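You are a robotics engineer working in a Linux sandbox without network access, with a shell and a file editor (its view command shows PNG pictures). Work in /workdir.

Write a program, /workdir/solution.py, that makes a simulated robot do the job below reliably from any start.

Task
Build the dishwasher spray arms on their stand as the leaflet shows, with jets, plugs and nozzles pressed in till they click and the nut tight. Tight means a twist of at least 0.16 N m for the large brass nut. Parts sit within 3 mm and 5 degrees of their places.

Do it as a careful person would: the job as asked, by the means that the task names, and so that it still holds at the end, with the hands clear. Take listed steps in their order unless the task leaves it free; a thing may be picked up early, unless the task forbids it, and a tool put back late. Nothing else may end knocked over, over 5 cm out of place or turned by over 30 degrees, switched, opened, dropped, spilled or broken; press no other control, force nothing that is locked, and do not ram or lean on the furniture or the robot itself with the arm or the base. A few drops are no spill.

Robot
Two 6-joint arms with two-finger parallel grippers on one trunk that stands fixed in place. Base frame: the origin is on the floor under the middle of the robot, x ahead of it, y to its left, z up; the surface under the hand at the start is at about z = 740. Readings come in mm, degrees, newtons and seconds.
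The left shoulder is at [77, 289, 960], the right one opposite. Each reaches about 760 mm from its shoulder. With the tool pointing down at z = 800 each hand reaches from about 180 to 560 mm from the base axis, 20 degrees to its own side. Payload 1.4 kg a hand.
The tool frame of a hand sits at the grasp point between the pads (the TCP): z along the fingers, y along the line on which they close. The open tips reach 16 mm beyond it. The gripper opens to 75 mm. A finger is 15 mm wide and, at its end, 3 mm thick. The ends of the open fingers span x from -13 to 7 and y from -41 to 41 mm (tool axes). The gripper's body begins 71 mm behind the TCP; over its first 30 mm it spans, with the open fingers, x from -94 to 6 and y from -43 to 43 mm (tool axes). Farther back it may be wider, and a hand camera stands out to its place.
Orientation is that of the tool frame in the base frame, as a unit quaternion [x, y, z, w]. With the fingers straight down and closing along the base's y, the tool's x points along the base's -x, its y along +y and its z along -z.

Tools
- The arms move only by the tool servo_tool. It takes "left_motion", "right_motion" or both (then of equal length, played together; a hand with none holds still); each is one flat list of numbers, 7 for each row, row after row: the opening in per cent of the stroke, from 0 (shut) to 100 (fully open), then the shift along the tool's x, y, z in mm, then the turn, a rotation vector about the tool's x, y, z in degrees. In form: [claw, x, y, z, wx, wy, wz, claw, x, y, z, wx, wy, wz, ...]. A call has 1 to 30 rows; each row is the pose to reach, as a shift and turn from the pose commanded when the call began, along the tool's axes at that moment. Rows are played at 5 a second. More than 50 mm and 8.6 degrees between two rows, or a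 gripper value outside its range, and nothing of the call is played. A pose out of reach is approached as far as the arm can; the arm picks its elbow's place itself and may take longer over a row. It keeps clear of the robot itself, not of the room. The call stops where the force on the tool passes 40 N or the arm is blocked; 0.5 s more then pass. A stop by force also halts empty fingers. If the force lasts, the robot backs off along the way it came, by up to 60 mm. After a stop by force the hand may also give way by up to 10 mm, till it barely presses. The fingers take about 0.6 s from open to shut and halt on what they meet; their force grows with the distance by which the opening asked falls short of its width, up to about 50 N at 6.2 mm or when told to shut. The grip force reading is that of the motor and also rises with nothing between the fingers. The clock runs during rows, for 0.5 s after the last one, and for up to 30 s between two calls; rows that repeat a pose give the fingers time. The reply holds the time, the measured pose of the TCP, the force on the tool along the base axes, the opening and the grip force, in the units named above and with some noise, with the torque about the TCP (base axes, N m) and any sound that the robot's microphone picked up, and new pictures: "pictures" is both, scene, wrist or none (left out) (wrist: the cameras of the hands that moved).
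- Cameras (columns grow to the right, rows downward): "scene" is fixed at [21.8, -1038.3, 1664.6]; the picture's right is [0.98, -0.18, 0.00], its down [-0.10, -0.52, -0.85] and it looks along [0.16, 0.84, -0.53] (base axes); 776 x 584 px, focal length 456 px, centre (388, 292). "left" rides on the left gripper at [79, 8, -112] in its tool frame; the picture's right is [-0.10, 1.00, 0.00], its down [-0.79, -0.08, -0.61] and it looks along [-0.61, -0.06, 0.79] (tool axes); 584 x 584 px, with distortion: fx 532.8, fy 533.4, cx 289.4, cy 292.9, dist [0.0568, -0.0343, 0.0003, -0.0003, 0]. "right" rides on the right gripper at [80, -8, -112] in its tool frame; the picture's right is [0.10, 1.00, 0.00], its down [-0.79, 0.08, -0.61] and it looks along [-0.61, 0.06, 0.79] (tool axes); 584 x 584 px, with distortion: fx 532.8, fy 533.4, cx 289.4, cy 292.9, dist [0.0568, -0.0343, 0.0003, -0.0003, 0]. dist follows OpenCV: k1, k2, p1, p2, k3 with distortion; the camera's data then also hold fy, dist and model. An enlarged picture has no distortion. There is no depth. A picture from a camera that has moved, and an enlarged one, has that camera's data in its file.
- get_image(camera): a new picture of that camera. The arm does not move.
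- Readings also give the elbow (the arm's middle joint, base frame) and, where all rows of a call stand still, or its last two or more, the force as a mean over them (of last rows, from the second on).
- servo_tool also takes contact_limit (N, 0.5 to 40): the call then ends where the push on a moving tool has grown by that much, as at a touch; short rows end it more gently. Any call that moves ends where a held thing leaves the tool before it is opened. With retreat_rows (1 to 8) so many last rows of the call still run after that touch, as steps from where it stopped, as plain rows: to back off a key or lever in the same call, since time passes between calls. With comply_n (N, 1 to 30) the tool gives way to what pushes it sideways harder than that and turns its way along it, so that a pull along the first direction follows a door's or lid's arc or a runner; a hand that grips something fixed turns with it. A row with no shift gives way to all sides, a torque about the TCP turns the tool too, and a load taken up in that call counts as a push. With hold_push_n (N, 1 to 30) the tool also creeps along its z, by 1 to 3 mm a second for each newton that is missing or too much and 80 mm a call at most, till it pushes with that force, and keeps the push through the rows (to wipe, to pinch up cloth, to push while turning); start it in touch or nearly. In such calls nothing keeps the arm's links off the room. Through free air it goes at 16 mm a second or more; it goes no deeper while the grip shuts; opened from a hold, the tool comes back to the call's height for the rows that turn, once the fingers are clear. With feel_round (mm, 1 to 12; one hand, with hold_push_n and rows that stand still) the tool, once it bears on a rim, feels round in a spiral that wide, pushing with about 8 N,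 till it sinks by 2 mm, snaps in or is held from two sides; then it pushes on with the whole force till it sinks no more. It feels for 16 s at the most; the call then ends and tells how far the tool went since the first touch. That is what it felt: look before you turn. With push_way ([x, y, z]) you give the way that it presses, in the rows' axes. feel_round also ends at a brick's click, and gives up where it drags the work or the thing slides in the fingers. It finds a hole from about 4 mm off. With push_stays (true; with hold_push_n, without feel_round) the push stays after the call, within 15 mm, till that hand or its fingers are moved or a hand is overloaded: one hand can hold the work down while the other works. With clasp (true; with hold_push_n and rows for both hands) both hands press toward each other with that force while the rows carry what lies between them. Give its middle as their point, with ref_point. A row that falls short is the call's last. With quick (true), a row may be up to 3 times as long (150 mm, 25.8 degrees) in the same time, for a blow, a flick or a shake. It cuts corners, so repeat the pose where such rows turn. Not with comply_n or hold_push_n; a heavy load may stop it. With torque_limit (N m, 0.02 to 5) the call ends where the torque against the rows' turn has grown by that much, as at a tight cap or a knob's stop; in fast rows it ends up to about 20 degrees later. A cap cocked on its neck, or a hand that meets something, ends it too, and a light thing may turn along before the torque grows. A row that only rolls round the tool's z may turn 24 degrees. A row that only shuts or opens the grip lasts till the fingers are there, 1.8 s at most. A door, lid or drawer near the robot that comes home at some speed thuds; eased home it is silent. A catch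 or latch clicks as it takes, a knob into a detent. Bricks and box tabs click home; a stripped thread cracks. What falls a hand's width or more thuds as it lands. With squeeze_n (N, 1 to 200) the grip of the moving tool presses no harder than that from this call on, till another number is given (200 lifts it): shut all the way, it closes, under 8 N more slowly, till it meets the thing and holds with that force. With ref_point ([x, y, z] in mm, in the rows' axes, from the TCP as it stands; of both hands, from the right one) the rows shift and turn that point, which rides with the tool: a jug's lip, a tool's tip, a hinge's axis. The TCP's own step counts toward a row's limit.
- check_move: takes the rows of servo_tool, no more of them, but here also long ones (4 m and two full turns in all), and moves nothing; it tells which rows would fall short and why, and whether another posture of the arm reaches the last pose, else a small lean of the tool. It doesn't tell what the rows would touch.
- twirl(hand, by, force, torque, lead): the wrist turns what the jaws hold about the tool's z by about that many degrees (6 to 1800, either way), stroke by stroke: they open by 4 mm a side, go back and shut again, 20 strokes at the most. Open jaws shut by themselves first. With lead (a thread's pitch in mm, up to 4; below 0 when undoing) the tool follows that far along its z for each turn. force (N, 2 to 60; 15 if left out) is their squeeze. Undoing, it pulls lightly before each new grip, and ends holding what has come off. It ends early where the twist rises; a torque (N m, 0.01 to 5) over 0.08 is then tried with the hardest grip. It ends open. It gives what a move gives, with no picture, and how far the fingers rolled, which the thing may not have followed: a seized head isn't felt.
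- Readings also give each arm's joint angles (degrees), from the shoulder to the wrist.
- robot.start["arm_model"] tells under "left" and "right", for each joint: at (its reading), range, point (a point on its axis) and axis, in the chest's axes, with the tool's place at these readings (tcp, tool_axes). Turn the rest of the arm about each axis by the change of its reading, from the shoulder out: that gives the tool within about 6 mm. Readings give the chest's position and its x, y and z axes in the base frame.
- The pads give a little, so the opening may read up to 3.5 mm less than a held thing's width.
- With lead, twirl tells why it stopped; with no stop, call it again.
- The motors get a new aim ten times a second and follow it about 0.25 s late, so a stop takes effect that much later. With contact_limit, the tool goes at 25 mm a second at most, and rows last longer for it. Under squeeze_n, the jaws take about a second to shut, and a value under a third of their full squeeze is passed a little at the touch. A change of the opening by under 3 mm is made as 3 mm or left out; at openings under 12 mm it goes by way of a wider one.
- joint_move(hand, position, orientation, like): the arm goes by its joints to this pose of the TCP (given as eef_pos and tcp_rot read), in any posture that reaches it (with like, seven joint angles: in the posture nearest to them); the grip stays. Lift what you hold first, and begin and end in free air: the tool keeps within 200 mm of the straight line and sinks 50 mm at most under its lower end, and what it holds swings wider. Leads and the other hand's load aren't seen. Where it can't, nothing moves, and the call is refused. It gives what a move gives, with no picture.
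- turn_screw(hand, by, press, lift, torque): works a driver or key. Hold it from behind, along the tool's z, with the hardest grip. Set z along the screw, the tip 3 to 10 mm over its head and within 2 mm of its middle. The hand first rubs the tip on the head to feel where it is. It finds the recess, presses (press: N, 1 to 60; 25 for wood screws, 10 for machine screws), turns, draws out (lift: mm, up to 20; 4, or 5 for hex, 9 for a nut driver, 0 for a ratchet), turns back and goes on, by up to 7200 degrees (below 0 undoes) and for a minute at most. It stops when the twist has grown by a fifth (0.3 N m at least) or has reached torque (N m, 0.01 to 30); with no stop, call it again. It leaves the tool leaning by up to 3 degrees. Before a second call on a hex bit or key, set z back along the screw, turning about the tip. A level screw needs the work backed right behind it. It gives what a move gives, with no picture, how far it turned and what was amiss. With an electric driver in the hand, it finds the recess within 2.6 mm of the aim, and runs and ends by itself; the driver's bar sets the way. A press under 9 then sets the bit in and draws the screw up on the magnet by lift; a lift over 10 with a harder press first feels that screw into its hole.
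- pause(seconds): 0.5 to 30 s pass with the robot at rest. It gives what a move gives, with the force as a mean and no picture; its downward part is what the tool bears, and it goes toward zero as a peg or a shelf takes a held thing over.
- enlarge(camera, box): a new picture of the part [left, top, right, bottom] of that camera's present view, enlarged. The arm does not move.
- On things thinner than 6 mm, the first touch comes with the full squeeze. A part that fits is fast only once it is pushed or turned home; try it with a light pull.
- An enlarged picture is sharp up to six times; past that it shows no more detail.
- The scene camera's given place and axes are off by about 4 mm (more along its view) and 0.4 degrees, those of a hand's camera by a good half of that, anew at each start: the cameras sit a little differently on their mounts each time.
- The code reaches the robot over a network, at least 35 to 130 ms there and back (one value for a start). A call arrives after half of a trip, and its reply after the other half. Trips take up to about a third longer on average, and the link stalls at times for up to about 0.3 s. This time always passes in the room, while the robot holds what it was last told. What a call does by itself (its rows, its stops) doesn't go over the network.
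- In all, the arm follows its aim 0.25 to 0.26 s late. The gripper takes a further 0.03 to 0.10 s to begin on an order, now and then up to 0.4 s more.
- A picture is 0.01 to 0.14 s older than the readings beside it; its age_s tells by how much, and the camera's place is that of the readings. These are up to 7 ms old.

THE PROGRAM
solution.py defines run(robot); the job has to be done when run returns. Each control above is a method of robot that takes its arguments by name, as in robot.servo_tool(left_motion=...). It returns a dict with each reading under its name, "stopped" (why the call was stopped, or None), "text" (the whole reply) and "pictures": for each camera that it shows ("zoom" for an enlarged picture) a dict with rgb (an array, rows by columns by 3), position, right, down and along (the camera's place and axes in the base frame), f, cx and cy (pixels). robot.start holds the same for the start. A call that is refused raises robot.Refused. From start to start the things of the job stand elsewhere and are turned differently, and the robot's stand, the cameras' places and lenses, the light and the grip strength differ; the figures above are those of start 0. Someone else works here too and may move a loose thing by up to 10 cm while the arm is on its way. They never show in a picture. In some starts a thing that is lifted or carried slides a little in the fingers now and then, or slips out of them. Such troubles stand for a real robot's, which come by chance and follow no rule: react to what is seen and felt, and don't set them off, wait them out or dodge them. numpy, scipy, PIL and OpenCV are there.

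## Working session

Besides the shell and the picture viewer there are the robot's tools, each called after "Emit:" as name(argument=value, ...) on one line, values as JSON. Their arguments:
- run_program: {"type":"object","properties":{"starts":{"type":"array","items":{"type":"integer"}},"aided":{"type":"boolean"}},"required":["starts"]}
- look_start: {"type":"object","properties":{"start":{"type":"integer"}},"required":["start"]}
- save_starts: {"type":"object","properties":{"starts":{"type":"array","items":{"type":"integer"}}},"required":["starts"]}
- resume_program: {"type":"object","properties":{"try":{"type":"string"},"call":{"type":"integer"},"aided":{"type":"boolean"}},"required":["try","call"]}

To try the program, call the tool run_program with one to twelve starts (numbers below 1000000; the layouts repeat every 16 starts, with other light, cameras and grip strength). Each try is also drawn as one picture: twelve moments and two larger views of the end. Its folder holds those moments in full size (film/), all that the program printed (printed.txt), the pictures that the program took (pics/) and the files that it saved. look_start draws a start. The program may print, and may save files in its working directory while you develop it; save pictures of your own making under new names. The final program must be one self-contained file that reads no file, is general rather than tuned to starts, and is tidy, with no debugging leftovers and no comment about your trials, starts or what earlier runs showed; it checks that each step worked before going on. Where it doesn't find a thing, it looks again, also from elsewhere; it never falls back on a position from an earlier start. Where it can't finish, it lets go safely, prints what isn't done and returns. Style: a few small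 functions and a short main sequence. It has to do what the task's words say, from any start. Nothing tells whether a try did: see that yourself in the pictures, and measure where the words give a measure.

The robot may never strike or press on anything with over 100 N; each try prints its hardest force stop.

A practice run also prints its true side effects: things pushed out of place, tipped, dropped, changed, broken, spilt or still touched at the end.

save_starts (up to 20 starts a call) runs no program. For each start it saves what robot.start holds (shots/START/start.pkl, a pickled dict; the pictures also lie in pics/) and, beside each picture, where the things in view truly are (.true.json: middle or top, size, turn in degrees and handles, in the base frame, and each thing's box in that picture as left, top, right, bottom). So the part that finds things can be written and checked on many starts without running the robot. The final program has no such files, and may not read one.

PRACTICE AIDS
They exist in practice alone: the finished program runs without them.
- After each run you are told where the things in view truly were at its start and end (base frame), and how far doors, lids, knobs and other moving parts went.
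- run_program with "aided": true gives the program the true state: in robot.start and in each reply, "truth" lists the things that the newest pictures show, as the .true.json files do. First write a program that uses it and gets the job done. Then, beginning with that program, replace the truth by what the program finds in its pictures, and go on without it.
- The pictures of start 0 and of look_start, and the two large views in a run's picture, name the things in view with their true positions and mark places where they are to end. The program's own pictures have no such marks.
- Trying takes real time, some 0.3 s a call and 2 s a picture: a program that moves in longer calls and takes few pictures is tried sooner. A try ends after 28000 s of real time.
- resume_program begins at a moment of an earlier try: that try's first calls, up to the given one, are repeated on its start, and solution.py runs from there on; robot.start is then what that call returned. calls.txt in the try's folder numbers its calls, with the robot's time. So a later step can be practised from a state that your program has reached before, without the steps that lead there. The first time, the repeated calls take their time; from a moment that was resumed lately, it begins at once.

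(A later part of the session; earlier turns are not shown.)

```bash
cd /workdir; cat ps.py; python ps.py 040; cat q2.py; cat dl.py; cat rp.py
```

```text
import glob,re,sys
for f in sorted(glob.glob('runs/%s*/notes.txt'%sys.argv[1])):
    step=''; out=[]; n=0; last=None; hand='?'
    for l in open(f):
        m=re.search(r'===== \d+ (\w+)',l)
        if m: step=m.group(1); out.append('|')
        if ' setting ' in l: hand=l.split()[3][0]
        if 'landing' in l: n+=1; last=l.split()[-2:]
        if ' push 7' in l: out.append('%s%s%d(%.1f,%.0f)'%(step[0],hand.upper(),n,float(last[0]),float(last[1]))); n=0
        if 'cannot be brought' in l and 'TROUBLE' in l: out.append('%s%s-X'%(step[0],hand.upper())); n=0
        if 'snap' in l: out.append('*')
    print(f[9:16],''.join(out).strip('|'))
start56 jL3(0.5,4)jL2(0.4,2)*|jL2(0.5,4)*|jL2(0.3,3)*|jL7(0.6,3)*
start57 jL5(0.2,2)*|jL2(0.3,4)jL3(0.2,4)jL2(0.3,4)*|jL2(0.4,4)*|jL2(0.4,5)*|jL4(0.3,3)*|jL4(0.5,2)*|pL3(0.4,3)pL3(0.2,2)|pL3(0.1,3)*|||nR2(0.4,3)nR4(0.5,3)nR3(0.2,2)nR3(0.3,4)nL5(0.5,4)*|nR2(0.2,5)*|nR5(0.4,2)nR-X
start58 jL3(0.5,2)jL-XjL3(0.2,4)jL-XjL2(0.5,3)jL-XjL3(0.3,1)jL-XjL2(0.2,4)jL-X|jR3(0.5,1)jR3(0.3,3)jL3(0.2,4)*|jL3(0.3,4)*|jL3(0.5,2)*|jL3(0.2,1)jL4(0.4,3)*|jL4(0.3,4)*|pL2(0.2,5)*|pL3(0.4,3)*|||nL2(0.2,4)nL3(0.4,4)*|nR6(0.3,4)nR4(0.3,1)nR3(0.2,4)nR-X
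start59 jL2(0.3,3)jL-XjL2(0.4,4)jL-XjL2(0.5,4)jL-XjL3(0.2,4)jL-XjL2(0.3,3)jL-X|jL3(0.2,4)*
start60 jR2(0.3,5)*|jR3(0.4,3)*|jR2(0.1,4)*|jL4(0.5,3)*|jL2(0.1,3)*|jL4(0.3,4)*|pL3(0.5,1)*|pL3(0.5,4)pL2(0.5,4)pL5(0.1,4)pL2(0.3,2)pL3(0.2,4)pL2(0.4,3)pL4(0.2,3)pL2(0.5,5)pL3(0.5,1)pL2(0.1,3)|||nR4(0.2,2)nR4(0.2,3)nR3(0.5,4)nR3(0.2,3)nR3(0.4,3)nR4(0.3,3)nR3(0.4,3)nR3(0.4,3)
start61 jL2(0.4,4)*|jL2(0.2,4)*|jL3(0.2,3)*|jL2(0.3,5)*|jL4(0.5,4)*|jR3(0.3,3)*|pL4(0.6,2)pL3(0.2,1)|pL2(0.4,3)pL2(0.1,5)
start62 jL2(0.2,4)*|jL3(0.0,2)*
start63 jL3(0.1,1)*|jL2(0.4,4)*|jR3(0.3,4)*|jL5(0.1,3)*|jL3(0.2,2)*|jL6(0.5,3)*|pL4(0.3,3)*|pL2(0.5,4)*|||nR2(0.1,5)nR2(0.2,4)*|nR2(0.3,5)*|nR2(0.3,5)nR3(0.4,3)nR3(0.1,3)nR2(0.1,3)nR3(0.2,3)nR2(0.4,5)nR4(0.1,3)nR4(0.5,2)|nR3(0.3,4)nR3(0.3,2)nR2(0.1,4)nR3(0.3,4)nR4(0.4,3)
start64 jL4(0.4,2)*|jL3(0.2,3)*|jL3(0.3,4)*|jR3(0.2,4)*|jR4(0.4,2)jR4(0.4,4)jR3(0.2,3)jR5(0.3,3)jR3(0.4,-1)|jR2(0.1,5)*|pL2(0.4,6)*|pL3(0.2,4)pL3(0.4,2)
start65 
start66 jL5(0.2,3)*|jL2(0.3,4)*|jL3(0.4,3)*|jL4(0.2,4)*|jL5(0.5,4)*|jL2(0.2,5)jL-XjL-XjL-XjL-XjL3(0.4,0)*
start67 jL5(0.3,4)*|jL2(0.5,5)*|jL2(0.1,4)*|jL4(0.2,3)*|jL3(0.1,3)*|jL2(0.1,4)*|pL4(0.4,2)*|pL3(0.1,4)*|||nL2(0.2,5)nL3(0.1,2)nL2(0.5,5)nL3(0.1,2)nL4(0.2,3)nL3(0.2,3)
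exec(open('dl.py').read())
def nosnap(run,most=6):
    d=glob.glob('runs/%s*'%run)[0]; fs=sorted(glob.glob(d+'/views/*.pkl')); out=[]
    for a,b in zip(fs,fs[1:]):
        ta,tb=pickle.load(open(a,'rb')),pickle.load(open(b,'rb'))
        if tb['tag']==[] and not isinstance(ta['tag'],str) and len(ta['tag'])==2:
            (pn,P),(an,A)=ta['tag']; v=loadview(b[:-4]+'.png')
            part={s.name:s for s in PUSH_FITS}[pn]; arm={s.name:s for s in (WASH_ARM,RINSE_ARM)}[an]
            held=inverse(ta['tool'])@P
            free=v.free.copy(); v.free[:]=1
            T,s=fit([v],part,v.tool@held,near(v.tool@held,(2,.8,2),(1,4,1),v.tool[:3,:3]),(2.5,1.5,1,.6,.4,.3))
            v.free=free; v.hide(part,T,0.6)
            hole=min(arm.holes,key=lambda h:norm(carry(A,h[0])-P[:3,3]))[0]
            best=None
            for tilt in (3,6,9,12):
              for depth in (3,8):
                R=A@turn(1,np.sign(hole[0])*tilt*DEG)
                S=pose(carry(T,UP*(part.bottom+depth))-carry(R,hole))@R
                x=seek(v,arm,S,4,near(S,(3,3,4),(4,4,3),S[:3,:3]))
                if best is None or x[1]>best[1]: best=x
            S,sc=best; rel=inverse(S)@T
            print(run,tb['call'],pn[:4],hole[0],'tip',carry(rel,UP*part.bottom)-hole,'rel tilt',rel[:2,2]/DEG,'slip',(inverse(v.tool)@T-held)[:3,3],'bar',(inverse(A)@S)[:2,2]/DEG,round(s,2),round(sc,2))
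            im=draw(v,part,T); draw(v,arm,S,im); cv2.putText(im,'%s c%d'%(run[-2:],tb['call']),(5,22),0,.8,(255,0,0),2); out.append(im)
            if len(out)>=most: break
    return out
ims=[]
for r,m in [x.split(':') for x in sys.argv[1:]]: ims+=nosnap(r,int(m))
tile(ims,5,390)
import sys,glob
for _f in [x[13:-3] for x in sorted(glob.glob('/workdir/src/?_*.py'))]:
    try: exec(compile(open('/workdir/src/%s.py'%_f).read(),'/workdir/src/%s.py'%_f,'exec'))
    except FileNotFoundError: pass
class FakeRobot: pass
def fakehands(n=0):
    r=FakeRobot(); r.start=pickle.load(open('/workdir/shots/%d/start.pkl'%(n%16),'rb'))
    return {k:Hand(r,k) for k in('left','right')}
def loadrun(d):
    H=fakehands(int(d.split('start')[1].strip('/')))
    V=[loadview(f) for f in sorted(glob.glob(d+'/views/*.png'))]
    for v in V: v.hand=H[v.name]
    try:
        for h,(o,m) in zip(H.values(),pickle.load(open(d+'/cal.pkl','rb'))): h.offsets,h.mount=o,m
    except FileNotFoundError: pass
    return H,V
def tile(ims,c,s,out='v/m.png'):
    ims=[cv2.resize(i,(s,s),interpolation=cv2.INTER_AREA) for i in ims]
    while len(ims)%c: ims.append(ims[0]*0)
    cv2.imwrite(out,np.vstack([np.hstack(ims[i:i+c]) for i in range(0,len(ims),c)])[...,::-1])
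def gn(f,v,it=8,sc=2):
    for i in range(it):
        r=f(v); J=np.array([(f(v+1e-4*e)-r)/1e-4 for e in np.eye(len(v))]).T
        w=1/np.sqrt(1+(r/(sc if i>2 else 30))**2)
        v=v-np.linalg.lstsq(J*w[:,None],r*w,rcond=None)[0]
    return v
def grav(h,q):
    C=links(h.base,q); pts=[(C[2][:3,3]*.5+C[1][:3,3]*.5,1.2,2),(C[2][:3,3]*.5+C[3][:3,3]*.5,1.0,3),(C[4][:3,3],.45,4),((C[6]@[-44,0,-130,1])[:3],.4,5),((C[6]@[-30,0,-90,1])[:3],.7,6)]
    return np.array([sum(np.cross((p-C[j][:3,3])/1000,[0,0,-9.81*m])@C[j][:3,JOINT_AXES[j]] for p,m,n in pts if j<n) for j in range(6)])
SH={'jet':JET,'plug':PLUG,'nozzle':NOZZLE,'spacer':SPACER,'ring':RING,'nut':NUT}
def shapeof(t):
    if 'board' in t['name']: return None
    for k in SH:
        if t['name'].endswith(k): return SH[k]
def loadcal(d):
    H,V=loadrun(d); hs,reads,pl,spots=pickle.load(open(d+'/cal2.pkl','rb'))
    for h,(o,m,b) in zip(H.values(),hs): h.offsets,h.mount,h.base=o,m,b
    for v,r in zip(V,reads): v.read=r; v.locate()
    return H,V,pickle.load(open(d+'/things.pkl','rb'))
def tagof(v): return v.tag if isinstance(v.tag,str) else v.tag['name']
def grid(im,xs,ys,step=10):
    im=im.copy()
    for i,x in enumerate(xs):
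        if abs(x%step)<1e-6: cv2.line(im,(i,0),(i,8),(255,0,0),1); cv2.putText(im,'%d'%x,(i-8,20),0,.35,(255,0,0),1)
    for i,y in enumerate(ys):
        if abs(y%step)<1e-6: cv2.line(im,(0,i),(8,i),(255,0,0),1); cv2.putText(im,'%d'%y,(10,i+4),0,.35,(255,0,0),1)
    return im
def near0(T0,ps,rs):
    return lambda T: np.r_[(T[:3,3]-T0[:3,3])/ps, rotvec(T@inverse(T0))/(np.array(rs)*DEG)]
def views(run,*ns):
    d=sorted(glob.glob('/workdir/runs/%s*'%run))[0]
    return [loadview(d+'/views/%03d.png'%n) for n in ns]
def rectify(v,T,ext,res=30):
    "image on the plane through the thing's axis that faces the camera"
    z=T[:3,2]; s=unit(np.cross(z,T[:3,3]-v.eye)); xs=(np.arange(-ext*res,ext*res)/res).round(4)
    return grid(sample(v.rgb,v.pixels(T[:3,3]+xs[None,:,None]*s+xs[:,None,None]*z),cv2.INTER_CUBIC),xs,xs,2)
def calib(data, make, p0, rounds=4, tilt=3):
    "joint fit of shape parameters and poses; data = [(view, T)]"
    p=np.array(p0,float); Ts=[T for v,T in data]
    for r in range(rounds):
        sh=make(p); H=np.eye(len(p))*2.0; g=np.zeros(len(p)); sc=[]
        for i,(v,_) in enumerate(data):
            T,s=fit([v],sh,Ts[i],near(Ts[i],(3,3,3),(tilt,)*3),(2,1,.6,.4,.3) if r==0 else (.5,.3)); Ts[i]=T; sc.append(s)
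            P,N,K=edge_points(v,sh,T); px=v.pixels(carry(T,P)); scale=v.scale(T[:3,3])
            shift,clear=find_edges(v,px,N,K,sh.colour,max(.3*scale,2),1); use=clear>.15
            P,N,px,shift,w=P[use],N[use],px[use],shift[use],np.sqrt(clear[use]/(1+(shift[use]/.8)**2))
            def allp(s): return np.vstack(s.bodies+[x[0] for x in s.rims])
            A=allp(sh); idx=np.argmin(((P[:,None]-A[None])**2).sum(2),1)
            Jp=np.array([np.sum((v.pixels(carry(T,P+(allp(make(p+e*1e-2))-A)[idx]))-px)*N,1)/1e-2 for e in np.eye(len(p))]).T*w[:,None]
            Jt=np.array([np.sum((v.pixels(carry(T@twist(e*1e-4),P))-px)*N,1)/1e-4 for e in np.eye(6)]).T*w[:,None]
            Q=np.linalg.inv(Jt.T@Jt+np.diag([1e-4]*3+[(1/(tilt*DEG))**2]*3)); B=Jp.T@Jt
            H+=Jp.T@Jp-B@Q@B.T; g+=Jp.T@(shift*w)-B@Q@Jt.T@(shift*w)
        p=p+np.linalg.solve(H,g)
    print(p.round(3),'+-',np.sqrt(np.diag(np.linalg.inv(H))).round(3),np.round(sc,2)); return p,Ts
def loadsweep(s):
    d='/workdir/runs/034_start%d'%s
    r=FakeRobot(); b=restore(r,d+'/cp_swept.pkl'); V=[loadview(f) for f in sorted(glob.glob(d+'/views/*.png'))]
    for v in V: v.hand=b.hands[v.name=='right']
    return b,V,pickle.load(open(d+'/things.pkl','rb'))
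SW=[17,18,19,20,21,22,23,24,26,27,28]
def tagged(d,name):
    out=[]
    for f in sorted(glob.glob(d+'/views/*.pkl')):
        t=pickle.load(open(f,'rb'))
        if not isinstance(t['tag'],str) and any(n==name for n,_ in t['tag']): out.append((f,t))
    return out
Shape.is_arm=False; Shape.inserts=()
exec(open('/workdir/dl.py').read())
import json
TROUBLES=99
class Done(BaseException): pass
class FakeRobot:
    def __init__(s,d):
        s.L=pickle.load(open(d+'/log.pkl','rb')); fs=sorted(glob.glob(d+'/pics/*.png'),key=lambda f:int(os.path.basename(f).split('_')[0]))[3:]
        s.pic=dict(zip([i for i,x in enumerate(s.L) if x[0] in('get_image','enlarge')],fs)); s.stop=len(s.L)
    def call(s,n,k):
        if s.i>=s.stop: raise Done
        m,k0,o=s.L[s.i]
        if m!=n: print('DIVERGED at',s.i+1,m,n); raise Done
        o=dict(o)
        if s.i in s.pic:
            f=s.pic[s.i]; p=json.load(open(f[:-4]+'.json')); p['rgb']=cv2.imread(f)[...,::-1].copy(); o['pictures']={f[:-4].split('_')[-1]:p}
        s.i+=1; LOG.append((n,k,o)); return o
    def servo_tool(s,**k): return s.call('servo_tool',k)
    def get_image(s,**k): return s.call('get_image',k)
    def enlarge(s,**k): return s.call('enlarge',k)
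def note(*a): print('[%d]'%R.i,*[np.round(x,2) if isinstance(x,(float,np.floating)) else x for x in a])
def show(*a,**k): pass
def keep(v,*a): return v
def replay(run,step,stop=None,cp=None):
    global R,B
    d=glob.glob('/workdir/runs/%s*'%run)[0]; R=FakeRobot(d)
    f=[f for f in sorted(glob.glob(d+'/cp_*.pkl')) if int(f[-6:-4])<=step][-1]
    B,_=restore(R,f); R.i=_state['base']; R.stop=stop or R.stop
    try: persist(B,*STEPS[step][1:])
    except Done: pass
    return B
```

```bash
cd /workdir; grep -n "===== 15" runs/040_start60/notes.txt; awk '/===== 15/{f=1} f' runs/040_start60/notes.txt | grep -v TEXT | cut -c1-210 | head -70
```

```text
492:[799 1859s] ===== 15 nozzle 1 cpu 161
[799 1859s] ===== 15 nozzle 1 cpu 161
[799 1859s] holes [0.68 7.   0.63 7.  ]
[799 1859s] direct yellow nozzle [ 455.91 -422.4   747.03] 1.35 right
[801 1863s] refit yellow nozzle [ 455.86 -422.41  746.59] [-0.05 -0.01 -0.44] [ 0.45 -0.04  0.1 ] 0.74
[805 1866s] gripped right 0.82 12.4 [-0.45  0.33  0.64]
[807 1869s] load yellow nozzle [ 0.05  0.28 14.  ] [ 0.54  0.28 -0.34] [-0.15  0.24 -0.07] 0.69 1 12.4
[807 1869s] setting right 0.68 -46.37
[809 1875s] load yellow nozzle [-0.03  0.31 14.16] [-0.09  0.03  0.16] [0.04 1.12 0.03] 0.8 1 12.4
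[809 1875s] measure [ 1.28 -4.15 18.46] [-6.15  1.05] [-0.83 -1.26 -1.62] 30.1 1 0.84
[809 1875s] landing 6.57 17.4
[814 1884s] load yellow nozzle [ 0.04  0.31 13.98] [ 0.07 -0.   -0.18] [-0.11 -0.22 -0.12] 0.8 1 12.4
[814 1884s] measure [-0.98  0.16  4.6 ] [-6.27 -0.7 ] [ 0.68 -0.36 -1.59] 30.1 1 0.78
[814 1884s] landing 2.12 3.91
[819 1891s] load yellow nozzle [ 0.12  0.34 13.85] [ 0.08  0.03 -0.13] [-0.13 -0.14 -0.1 ] 0.79 1 12.4
[819 1891s] measure [2.28 0.45 3.29] [-5.75 -0.99] [-0.49 -0.81 -1.57] 30.1 1 0.86
[819 1891s] landing 1.57 2.47
[822 1896s] load yellow nozzle [ 0.16  0.34 13.77] [ 0.04  0.01 -0.08] [-0.12 -0.06 -0.12] 0.78 1 12.4
[822 1896s] measure [0.52 0.46 3.05] [-7.48 -1.07] [-0.24 -1.15 -1.54] 29.9 1 0.87
[822 1897s] landing 0.25 2.27
[824 1904s] push 7 [ -1.92  -3.78 -19.87] [0.0, -1.1, 7.9] 12.4
[825 1907s] push 13 [ -1.49  -2.72 -24.47] [-0.6, -2.5, 13.6] 12.4
[826 1911s] push 17 [ -1.28  -2.53 -27.06] [-1.5, -1.4, 18.4] 12.4
[827 1913s] push 21 [ -1.08  -2.72 -29.14] [-1.4, -2.4, 22.5] 12.4
[832 1927s] load yellow nozzle [-0.03  0.29 14.17] [-0.19 -0.05  0.4 ] [0.39 0.25 0.38] 0.84 1 12.4
[832 1927s] measure [-0.81  1.77 20.05] [-0.54  0.63] [ 0.6  -1.57 -0.13] 30.6 1 0.86
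[832 1927s] landing 5.51 18.98
[836 1933s] load yellow nozzle [ 0.04  0.32 14.01] [ 0.06  0.03 -0.16] [-0.12 -0.06 -0.11] 0.8 1 12.4
[836 1933s] measure [0.59 0.69 4.43] [-6.06 -0.3 ] [ 1.38 -1.9  -0.13] 30.4 1 0.88
[836 1933s] landing 0.52 3.4
[841 1941s] load yellow nozzle [ 0.02  0.31 14.06] [-0.02 -0.01  0.05] [0.08 0.11 0.03] 0.81 1 12.4
[841 1941s] measure [ 2.17 -0.15  5.16] [-6.44  0.25] [ 0.11 -2.04 -0.17] 30.5 1 0.82
[841 1941s] landing 1.18 3.73
[846 1949s] load yellow nozzle [ 0.03  0.31 14.01] [ 0.01 -0.   -0.05] [-0.06 -0.12 -0.07] 0.8 1 12.4
[846 1949s] measure [0.8  0.08 4.26] [-5.57 -0.12] [-0.15 -1.74 -0.2 ] 30.6 1 0.81
[846 1949s] landing 0.24 2.92
[848 1955s] push 7 [ -2.78  -2.64 -20.79] [-0.8, -1.4, 7.6] 12.4
[849 1957s] push 13 [ -2.33  -1.29 -25.7 ] [-1.5, -0.5, 13.6] 12.4
[850 1960s] push 17 [ -2.15  -0.22 -28.43] [-2.3, -1.0, 18.8] 12.4
[851 1963s] push 21 [ -2.21   0.11 -30.61] [-1.9, 0.3, 23.5] 12.4
[855 1974s] TROUBLE a yellow nozzle does not click in
[857 1981s] find stand 0.61
[857 1981s] angle green rinse arm 27.28 [ 0.45 -0.12 -0.58] 0.79
[857 1981s] colours [] []
[857 1983s] angle steel wash arm -9.19 [-0.6  -0.26 -0.36] 0.79
[857 1983s] colours [1. 1. 1. 0. 0. 0. 0.] [0. 0. 0. 1. 1. 1. 0.]
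[857 1983s] holes [0.67 1.53 0.66 7.  ]
[857 1983s] setting right 0.67 -45.48
[864 2001s] identify yellow nozzle [347.42 163.87 746.58] [-0.51 -0.86 -0.  ] 0.65
[864 2001s] anchor yellow nozzle [350.22 163.08 747.04] 0.45 [3.25 0.07 0.  ] 0.49
[864 2001s] direct yellow nozzle [350.22 163.08 747.04] 1.36 right
[866 2004s] refit yellow nozzle [347.05 163.42 746.02] [-3.17  0.34 -1.02] [ 0.1  -0.21 -0.02] 0.81
[872 2009s] gripped right 0.62 12.4 [ 0.42 -0.14  0.52]
[874 2013s] load yellow nozzle [-0.7   0.28 13.47] [-0.68  0.28 -0.44] [0.28 0.8  0.21] 0.67 1 12.4
[874 2013s] setting right 0.57 -45.06
[876 2020s] load yellow nozzle [-0.79  0.31 13.56] [-0.08  0.02  0.09] [ 0.1   0.69 -0.02] 0.81 1 12.4
[876 2020s] measure [ 1.51 -5.11 15.41] [-5.69  0.93] [-1.28 -1.76 -1.54] 26.8 1 0.82
[876 2020s] landing 7.14 14.38
[880 2025s] load yellow nozzle [-0.72  0.33 13.44] [ 0.07  0.02 -0.13] [-0.01 -0.03 -0.23] 0.79 1 12.4
[880 2026s] measure [0.2  0.46 4.41] [-5.75 -0.21] [-0.72 -1.53 -1.51] 26.9 1 0.83
[880 2026s] landing 0.83 3.7
[883 2030s] load yellow nozzle [-0.76  0.3  13.49] [-0.04 -0.02  0.06] [ 0.09 -0.11 -0.09] 0.81 1 12.4
[883 2030s] measure [0.51 0.51 4.39] [-4.59  0.  ] [-0.65 -1.13 -1.49] 27.1 1 0.85
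[883 2030s] landing 0.5 3.62
[885 2037s] push 7 [ -3.38  -3.07 -18.74] [0.0, -0.9, 6.7] 12.4
[886 2040s] push 13 [ -3.18  -1.59 -24.1 ] [-1.4, -2.0, 13.1] 12.4
[887 2043s] push 17 [ -2.92  -1.31 -26.75] [-1.6, -1.2, 18.4] 12.4
[888 2046s] push 21 [ -2.57  -1.27 -29.22] [-2.2, -1.7, 23.7] 12.4
[893 2058s] load yellow nozzle [-0.82  0.33 13.68] [-0.06  0.02  0.18] [ 0.05  0.41 -0.08] 0.84 1 12.4
[893 2059s] measure [  4.18 -27.99  18.41] [0.06 0.44] [-1.23 -1.54  0.41] 14.0 3 0.89
[893 2059s] landing 30.73 17.41
```

```bash
cd /workdir; sed -e 's/def nosnap(run,most=6):/def nosnap(run,most=6,want=None):/' -e "s/part={s.name:s for s in PUSH_FITS}\[pn\];/\n            if want and want not in pn: continue\n            part={s.name:s for s in PUSH_FITS}[pn];/" -e "s/for r,m in \[x.split(':') for x in sys.argv\[1:\]\]: ims+=nosnap(r,int(m))/for r,m,w in [x.split(':') for x in sys.argv[1:]]: ims+=nosnap(r,int(m),w)/" -e 's/tile(ims,5,390)/tile(ims,4,490)/' q2.py > q2b.py; timeout 500 python q2b.py 040_start60:3:nozzle 040_start63:3:nozzle 040_start67:3:nozzle 040_start57:3:nozzle
```

```text
040_start60 828 yell -120 tip [-5.59 -3.25  0.68] rel tilt [4.13 4.03] slip [-0.09 -0.05  0.01] bar [-9.99 -4.15] 0.77 0.81
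040_start60 852 yell -120 tip [-5.71  0.43  0.22] rel tilt [5.31 2.83] slip [ 0.2  -0.   -0.32] bar [-8.79 -3.34] 0.78 0.79
040_start60 889 yell -120 tip [-4.74 -4.57 -0.35] rel tilt [6.81 3.6 ] slip [ 0.07 -0.03 -0.25] bar [-8.78 -3.38] 0.77 0.76
040_start63 582 yell 60 tip [ 0.38  2.59 -4.43] rel tilt [ 0.65 -3.45] slip [ 0.05 -0.   -0.14] bar [5.1  1.17] 0.83 0.26
040_start63 678 yell -120 tip [-3.37  9.17 -3.66] rel tilt [ 8.04 -3.67] slip [-0.08  0.01  0.19] bar [-13.59   1.59] 0.86 0.72
040_start63 698 yell -120 tip [-2.85 -4.72 -2.03] rel tilt [ 7.43 -2.64] slip [ 0.13  0.03 -0.28] bar [-11.22  -0.06] 0.81 0.83
040_start67 541 yell 120 tip [3.93 6.46 1.88] rel tilt [-6.93  1.1 ] slip [ 0.21  0.06 -0.51] bar [11.77  1.92] 0.72 0.83
040_start67 560 yell 120 tip [ 3.06 -6.87 -0.07] rel tilt [-4.41 -0.7 ] slip [ 0.04 -0.06  0.  ] bar [10.35  1.96] 0.76 0.83
040_start67 589 yell 120 tip [ 2.31 -0.62  1.33] rel tilt [-5.39 -0.97] slip [ 0.29  0.03 -0.58] bar [10.48  3.06] 0.7 0.76
040_start57 581 yell -120 tip [-5.23  0.01  0.  ] rel tilt [5.73 2.55] slip [ 0.09 -0.02 -0.25] bar [-9.03 -2.48] 0.8 0.81
040_start57 602 yell -120 tip [-3.96 -2.77  0.51] rel tilt [7.02 3.64] slip [ 0.08 -0.05 -0.15] bar [-9.63 -3.06] 0.81 0.8
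040_start57 640 yell -120 tip [-2.85  0.68  0.39] rel tilt [ 6.9  -1.27] slip [-0.05 -0.    0.05] bar [-10.37   0.03] 0.7 0.95
```

View /workdir/v/m.png

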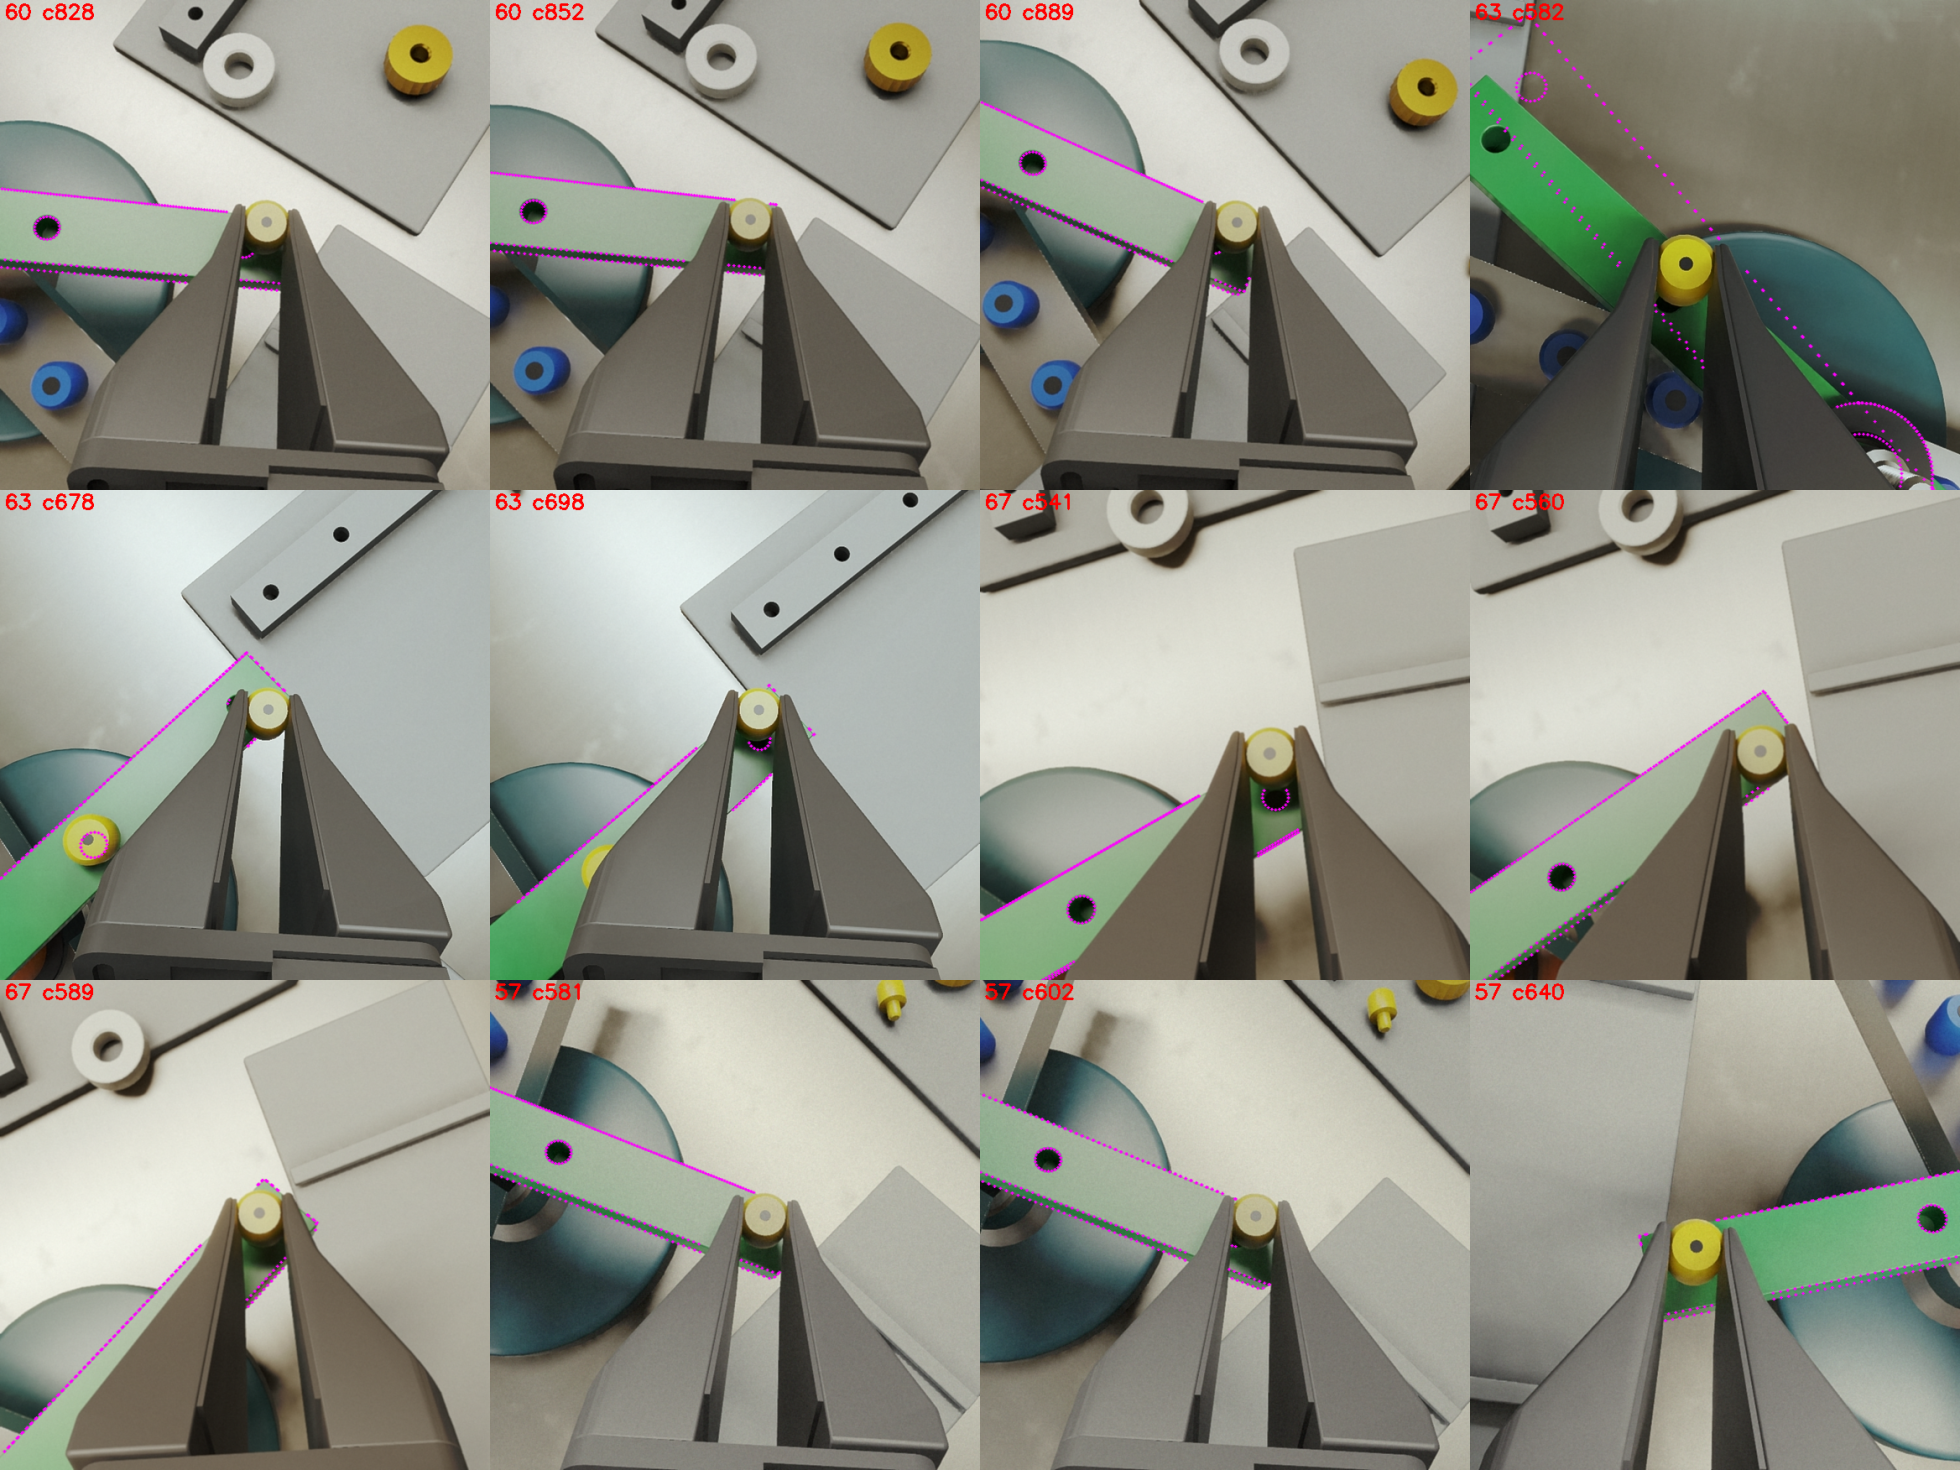

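```bash
cd /workdir; cat src/x3.py; cat q5.py; cat q4.py; cat st.sh; cat t.py; cat vs.py; cat dry.py
```

```text
def run(robot):
    rb = Rec(robot, 400)
    try:
        bench = restore(rb, '/workdir/e51.pkl')
        for hand in bench.hands:
            hand.take(rb.start)
        hand, other = bench.hands
        arm = bench.arms()[-1]
        tip = carry(hand.load.T, UP * hand.load.shape.bottom)
        spot = hand.where(tip) + UP * 16
        def report(text):
            note(text, hand.where(tip), hand.reply['left_wrist_force'], hand.reply['left_moment'], hand.sounds, (hand.pose() @ hand.load.T)[:2, 2] / DEG)
        report('start')
        ways = []
        for az in np.arange(0, 360, 10) * DEG:
            for lean in (20, 35, 45):
                for dist in (220, 280, 340):
                    T = placed(leaning(az, lean * DEG), carry(other.mount, UP * dist), spot)
                    q = other.solve(T, 3 * DEG)
                    if q is not None and bench.room(other).clearance(q) > 25 and norm(T[:3, 3] - spot) > 130 and T[1, 3] < spot[1] - 100:
                        ways.append((dist / 20 - lean, q))
        note('ways', len(ways))
        if ways:
            other.follow(bench.room(other).route(other.q, min(ways, key=cheapest)[1]))
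            show(other.close_up(spot + block(25, 25, -15, 15)), text='side'); tr('jet|wash arm|stand')
        show(View(hand, rb.enlarge(camera='left', box=[200, 200, 400, 400])['pictures']['zoom']), text='own')
        for force in (21, 25, 29, 33):
            if 'snap' not in hand.sounds:
                with contextlib.suppress(Stopped):
                    hand.push(tip, -UP * force)
                report('push %d' % force)
                if ways: show(other.close_up(spot + block(25, 25, -15, 15)), text='side %d' % force); tr('jet|wash arm|stand')
        hand.push(tip, -UP * 1)
    except (Exception, KeyboardInterrupt) as e:
        import traceback; note('FAILED', traceback.format_exc()[-900:])
    signal.alarm(0)
exec(open('rp.py').read())
src=open('src/b_view.py').read().replace('pose(hand.reply[hand.name + "_eef_pos"], axes)','camera_pose(picture) @ inverse(hand.given_mount)')
exec(src)
B=replay('038_start51',4,160)
h=B.hands[0]; print(h.load.shape.name,h.aim/DEG,h.read/DEG, h.friction, h.offsets/DEG)
_state['base']=0; del LOG[160:]; _state['base']=160-len(LOG)
with open('/workdir/e51.pkl','wb') as f: _P(f).dump((B,160))
exec(open('dl.py').read())
for d in sorted(sum([glob.glob('runs/%s*'%r) for r in sys.argv[1:]],[])):
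    L=open(d+'/notes.txt').read().split('\n'); seen=set(); step=''
    T={pickle.load(open(f,'rb'))['call']:f for f in sorted(glob.glob(d+'/views/*.pkl'))}
    for i,l in enumerate(L):
        if '=====' in l: step=l.split('=====')[1][:12]
        if 'landing' in l: call=int(l[1:].split()[0])
        m=re.search(r'push (\d+) \[(.*?)\] \[(.*?)\]',l)
        if m:
            nxt=[x for x in L[i+1:i+4] if 'STOP' not in x and 'TEXT' not in x][0]
            ok='CHECKPOINT' in nxt
            if ' push ' not in nxt and (step,ok) not in seen:
                seen.add((step,ok)); t=pickle.load(open(T[call],'rb')); (pn,P),(an,A)=t['tag']; H=inverse(t['tool'])@P
                low=min(carry(inverse(P)@t['tool'],[(-4.5,0,15),(-13,0,6.5),(-25,0,-5)])[:,2])
                print(d[-2:],step,'+' if ok else '-',m.group(1),'held',H[:3,3],'lean %.1f'%(np.arctan2(*-H[[0,2],2])/DEG),'finger low %.1f'%low,'across %.0f'%(half_turn(bearing(t['tool'][:3,1])-bearing(A[:3,0]))/DEG),'hole %.0f'%carry(inverse(A),P[:3,3])[0])
date; for d in runs/$1*; do echo -n "${d#runs/}: "; grep -h "=====\|TROUBLE\|GIVEN\|FAILED\|DONE\|STOP\|out of reach\|thud" $d/notes.txt | sed -E 's/^\[([0-9]+) [0-9]+s\] ===== ([0-9]+).*/#\2@\1/; s/^\[([0-9]+) [0-9]+s\]/@\1/; s/TROUBLE the /!/; s/STOP stopped in row [0-9]+ \((.).*: (the )?/STOP \1 /; s/TEXT (.).*out of reach.*/REACH \1/' | cut -c1-52 | tr '\n' ' '; tail -1 $d/notes.txt | cut -c1-14; done
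exec(open('dl.py').read())
L=pickle.load(open(sorted(glob.glob('runs/%s*'%sys.argv[1]))[0]+'/log.pkl','rb'))
for i in range(int(sys.argv[2]),min(int(sys.argv[3]),len(L))):
    n,k,o=L[i]
    for h in('left','right'):
        if n=='servo_tool' and h+'_motion' in k: print(i+1,h[0],len(k[h+'_motion'])//7,o['time_s'],o[h+'_eef_pos'],o[h+'_wrist_force'],o[h+'_moment'],o[h+'_opening'],o.get('heard',''),o['stopped'] or '')
    if n!='servo_tool': print(i+1,n,[(t['name'][-9:],t['centre'],t['yaw']) for t in o.get('truth',[]) if re.search(sys.argv[4] if len(sys.argv)>4 else 'stand|wash arm',t['name'])])
import sys,glob,pickle,cv2,numpy as np
# vs.py RUN from_call to_call cols size : annotated views by call number
d=sorted(glob.glob('/workdir/runs/%s*'%sys.argv[1]))[0]; a,b,c,s=map(int,sys.argv[2:6])
fs=[f for f in sorted(glob.glob(d+'/views/*.jpg')) if a<=pickle.load(open(f[:-4]+'.pkl','rb'))['call']<=b]
if len(sys.argv)>6: fs=[fs[int(i)] for i in sys.argv[6:]]
ims=[cv2.resize(cv2.imread(f),(s,s),interpolation=cv2.INTER_AREA) for f in fs]
while len(ims)%c: ims.append(ims[0]*0)
cv2.imwrite('/workdir/v/m.png',np.vstack([np.hstack(ims[i:i+c]) for i in range(0,len(ims),c)]))
exec(open("/workdir/dl.py").read())
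import traceback
OUT=[]; VERB=len(sys.argv)>2 and sys.argv[-1]=='v'
def note(*a):
    if VERB and a[0] not in('gripped','landing','push','stroke','entered','down','nut down'): print('  ',*[np.round(x,2) if isinstance(x,(float,np.floating)) else x for x in a],flush=True)
    if a[0] in ('TROUBLE',): OUT.append('!'+str(a[1]))
def show(*a,**k): pass
def keep(v,*a): return v
def count_trouble(): pass
def tr(*a): pass
def truth(*a): return []
N=collections.Counter()
class V:
    load=None
    def __init__(s,h): s.hand=h
    def hide(s,*a): pass
def play(s,aims,**k):
    N['calls']+=1; s.aim=aims[-1]; s.opening=s.gap if s.gap>0 else getattr(s,'w',13)
    if k: raise Stopped('torque')
def setq(s,q): s.read=q-s.offsets-s.bend(q-s.offsets,s.slack)
def follow(s,path,**k):
    if any(q is None for q in path): raise Trouble('cannot reach (follow) '+traceback.extract_stack()[-3].name)
    setq(s,path[-1]); play(s,[s.read],**k)
def settle(s,T,*a,**k): follow(s,[s.solve(T,-3*DEG)]); return 0
def sink(s,p,d): s.slide(-UP*d); s.sounds='snap'
Hand.play=play; Hand.follow=follow; Hand.settle=settle; Hand.sink=sink; Hand.push=lambda s,p,f,t=0,**k:s.slide(unit(f)*t) if t else None
Hand.picture=Hand.close_up=lambda s,*a:V(s)
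def refit(b,h,t): pass
_route=Room.route
def route(s,a,b,*k):
    try: return _route(s,a,b,*k)
    except Trouble: print('ROUTE',a/DEG,b/DEG,s.clearance(a),s.clearance(b)); raise
Room.route=route
def refit_load(h,v=None): return V(h)
_pick=pick
def pick(b,t,g):
    note('pick',t.place,g.hand.name,(t.T@inverse(g.held))[:3,2],[bearing(a.T[:3,0])/DEG for a in b.arms()]); g.hand.w=width_held(t.shape,g.held); N['pick']+=1; OUT.append(g.hand.name[0].upper()+'%.1f'%g.cost); _pick(b,t,g)
_rel=release
def release(h,*a): h.last=_rel(h,*a); return h.last
def identify(s,h,shapes,spot):
    T=h.last.T; ax=T[:3,2]; T=pose(T[:3,3]) if abs(ax[2])>.9 else frame(T[:3,3],flat(ax),UP); s.things.append(Thing(shapes[0],up(T,s.floor(T[None,:3,3])[0]-carry(T,shapes[0].cloud)[:,2].min()))); OUT.append('>'); N['stage']+=1
Bench.identify=identify
def search(s,shape):
    if not s.loose(shape): raise Trouble('none '+shape.name)
    return s.loose(shape)
Bench.search=search
def spindle_end(b,h): return b.stand.place.copy()
def fit(views,shape,T,*a): return T,1
seek=fit
def find_angles(b,v): N['swing']+=1; OUT.append('~')
def find_stand(b): pass
def measure(h,arm,hole,level,sp): return level
def measure_nut(b,h,m): return m,m[2]-TABLE-135.5
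rng=np.random.default_rng(0)
for d in sorted(sum([glob.glob('runs/%s'%x) for x in sys.argv[1].split(',')],[])):
    b=restore(FakeRobot(),glob.glob(d+'/cp_surveyed.pkl')[0]) if os.path.exists(d+'/cp_surveyed.pkl') else restore(FakeRobot(),d+'/cp_02.pkl')[0]
    b.stand=b.loose(STAND)[0]; b.home=b.stand.place.copy(); b.anchor()
    for t in b.loose(*PARTS):
        t.badly_held=False
        if not b.unclaimed(t.place[None])[0]: b.things.remove(t)
    for t in b.things:
        if not hasattr(t.shape,'solids'): t.shape.solids=[solid(x) for x in t.shape.bodies]
    for t in b.loose(RING,NUT):
        if t.place[2]<742: b.things.remove(t)
    for t in pickle.load(open(d+'/things.pkl','rb')) if os.path.exists(d+'/things.pkl') else []:
        sh=shapeof(t)
        if sh and all(norm(p.place-t['centre'])>14 for p in b.loose(*PARTS)): b.things.append(Thing(sh,pose(t['centre'])@turn(2,t['yaw']*DEG)@turn(1,t['tilt']*DEG)@pose((0,0,-(sh.top+sh.bottom)/2))))
    N.clear(); t0=time.process_time(); line=[]
    for name,*step in STEPS[2:]:
        OUT.clear(); t1=time.process_time()
        if VERB: print(name,flush=True)
        try: step[0](b,*step[1:])
        except Trouble as e:
            line.append('%s %s FAIL %s'%(name,''.join(OUT),e))
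            if VERB: traceback.print_exc()
            checkpoint(b,'dry')
            break
        line.append(''.join(OUT))
    print(d[5:],dict(N),'%.0fs'%(time.process_time()-t0),'\n   ',' | '.join(line),flush=True)
```

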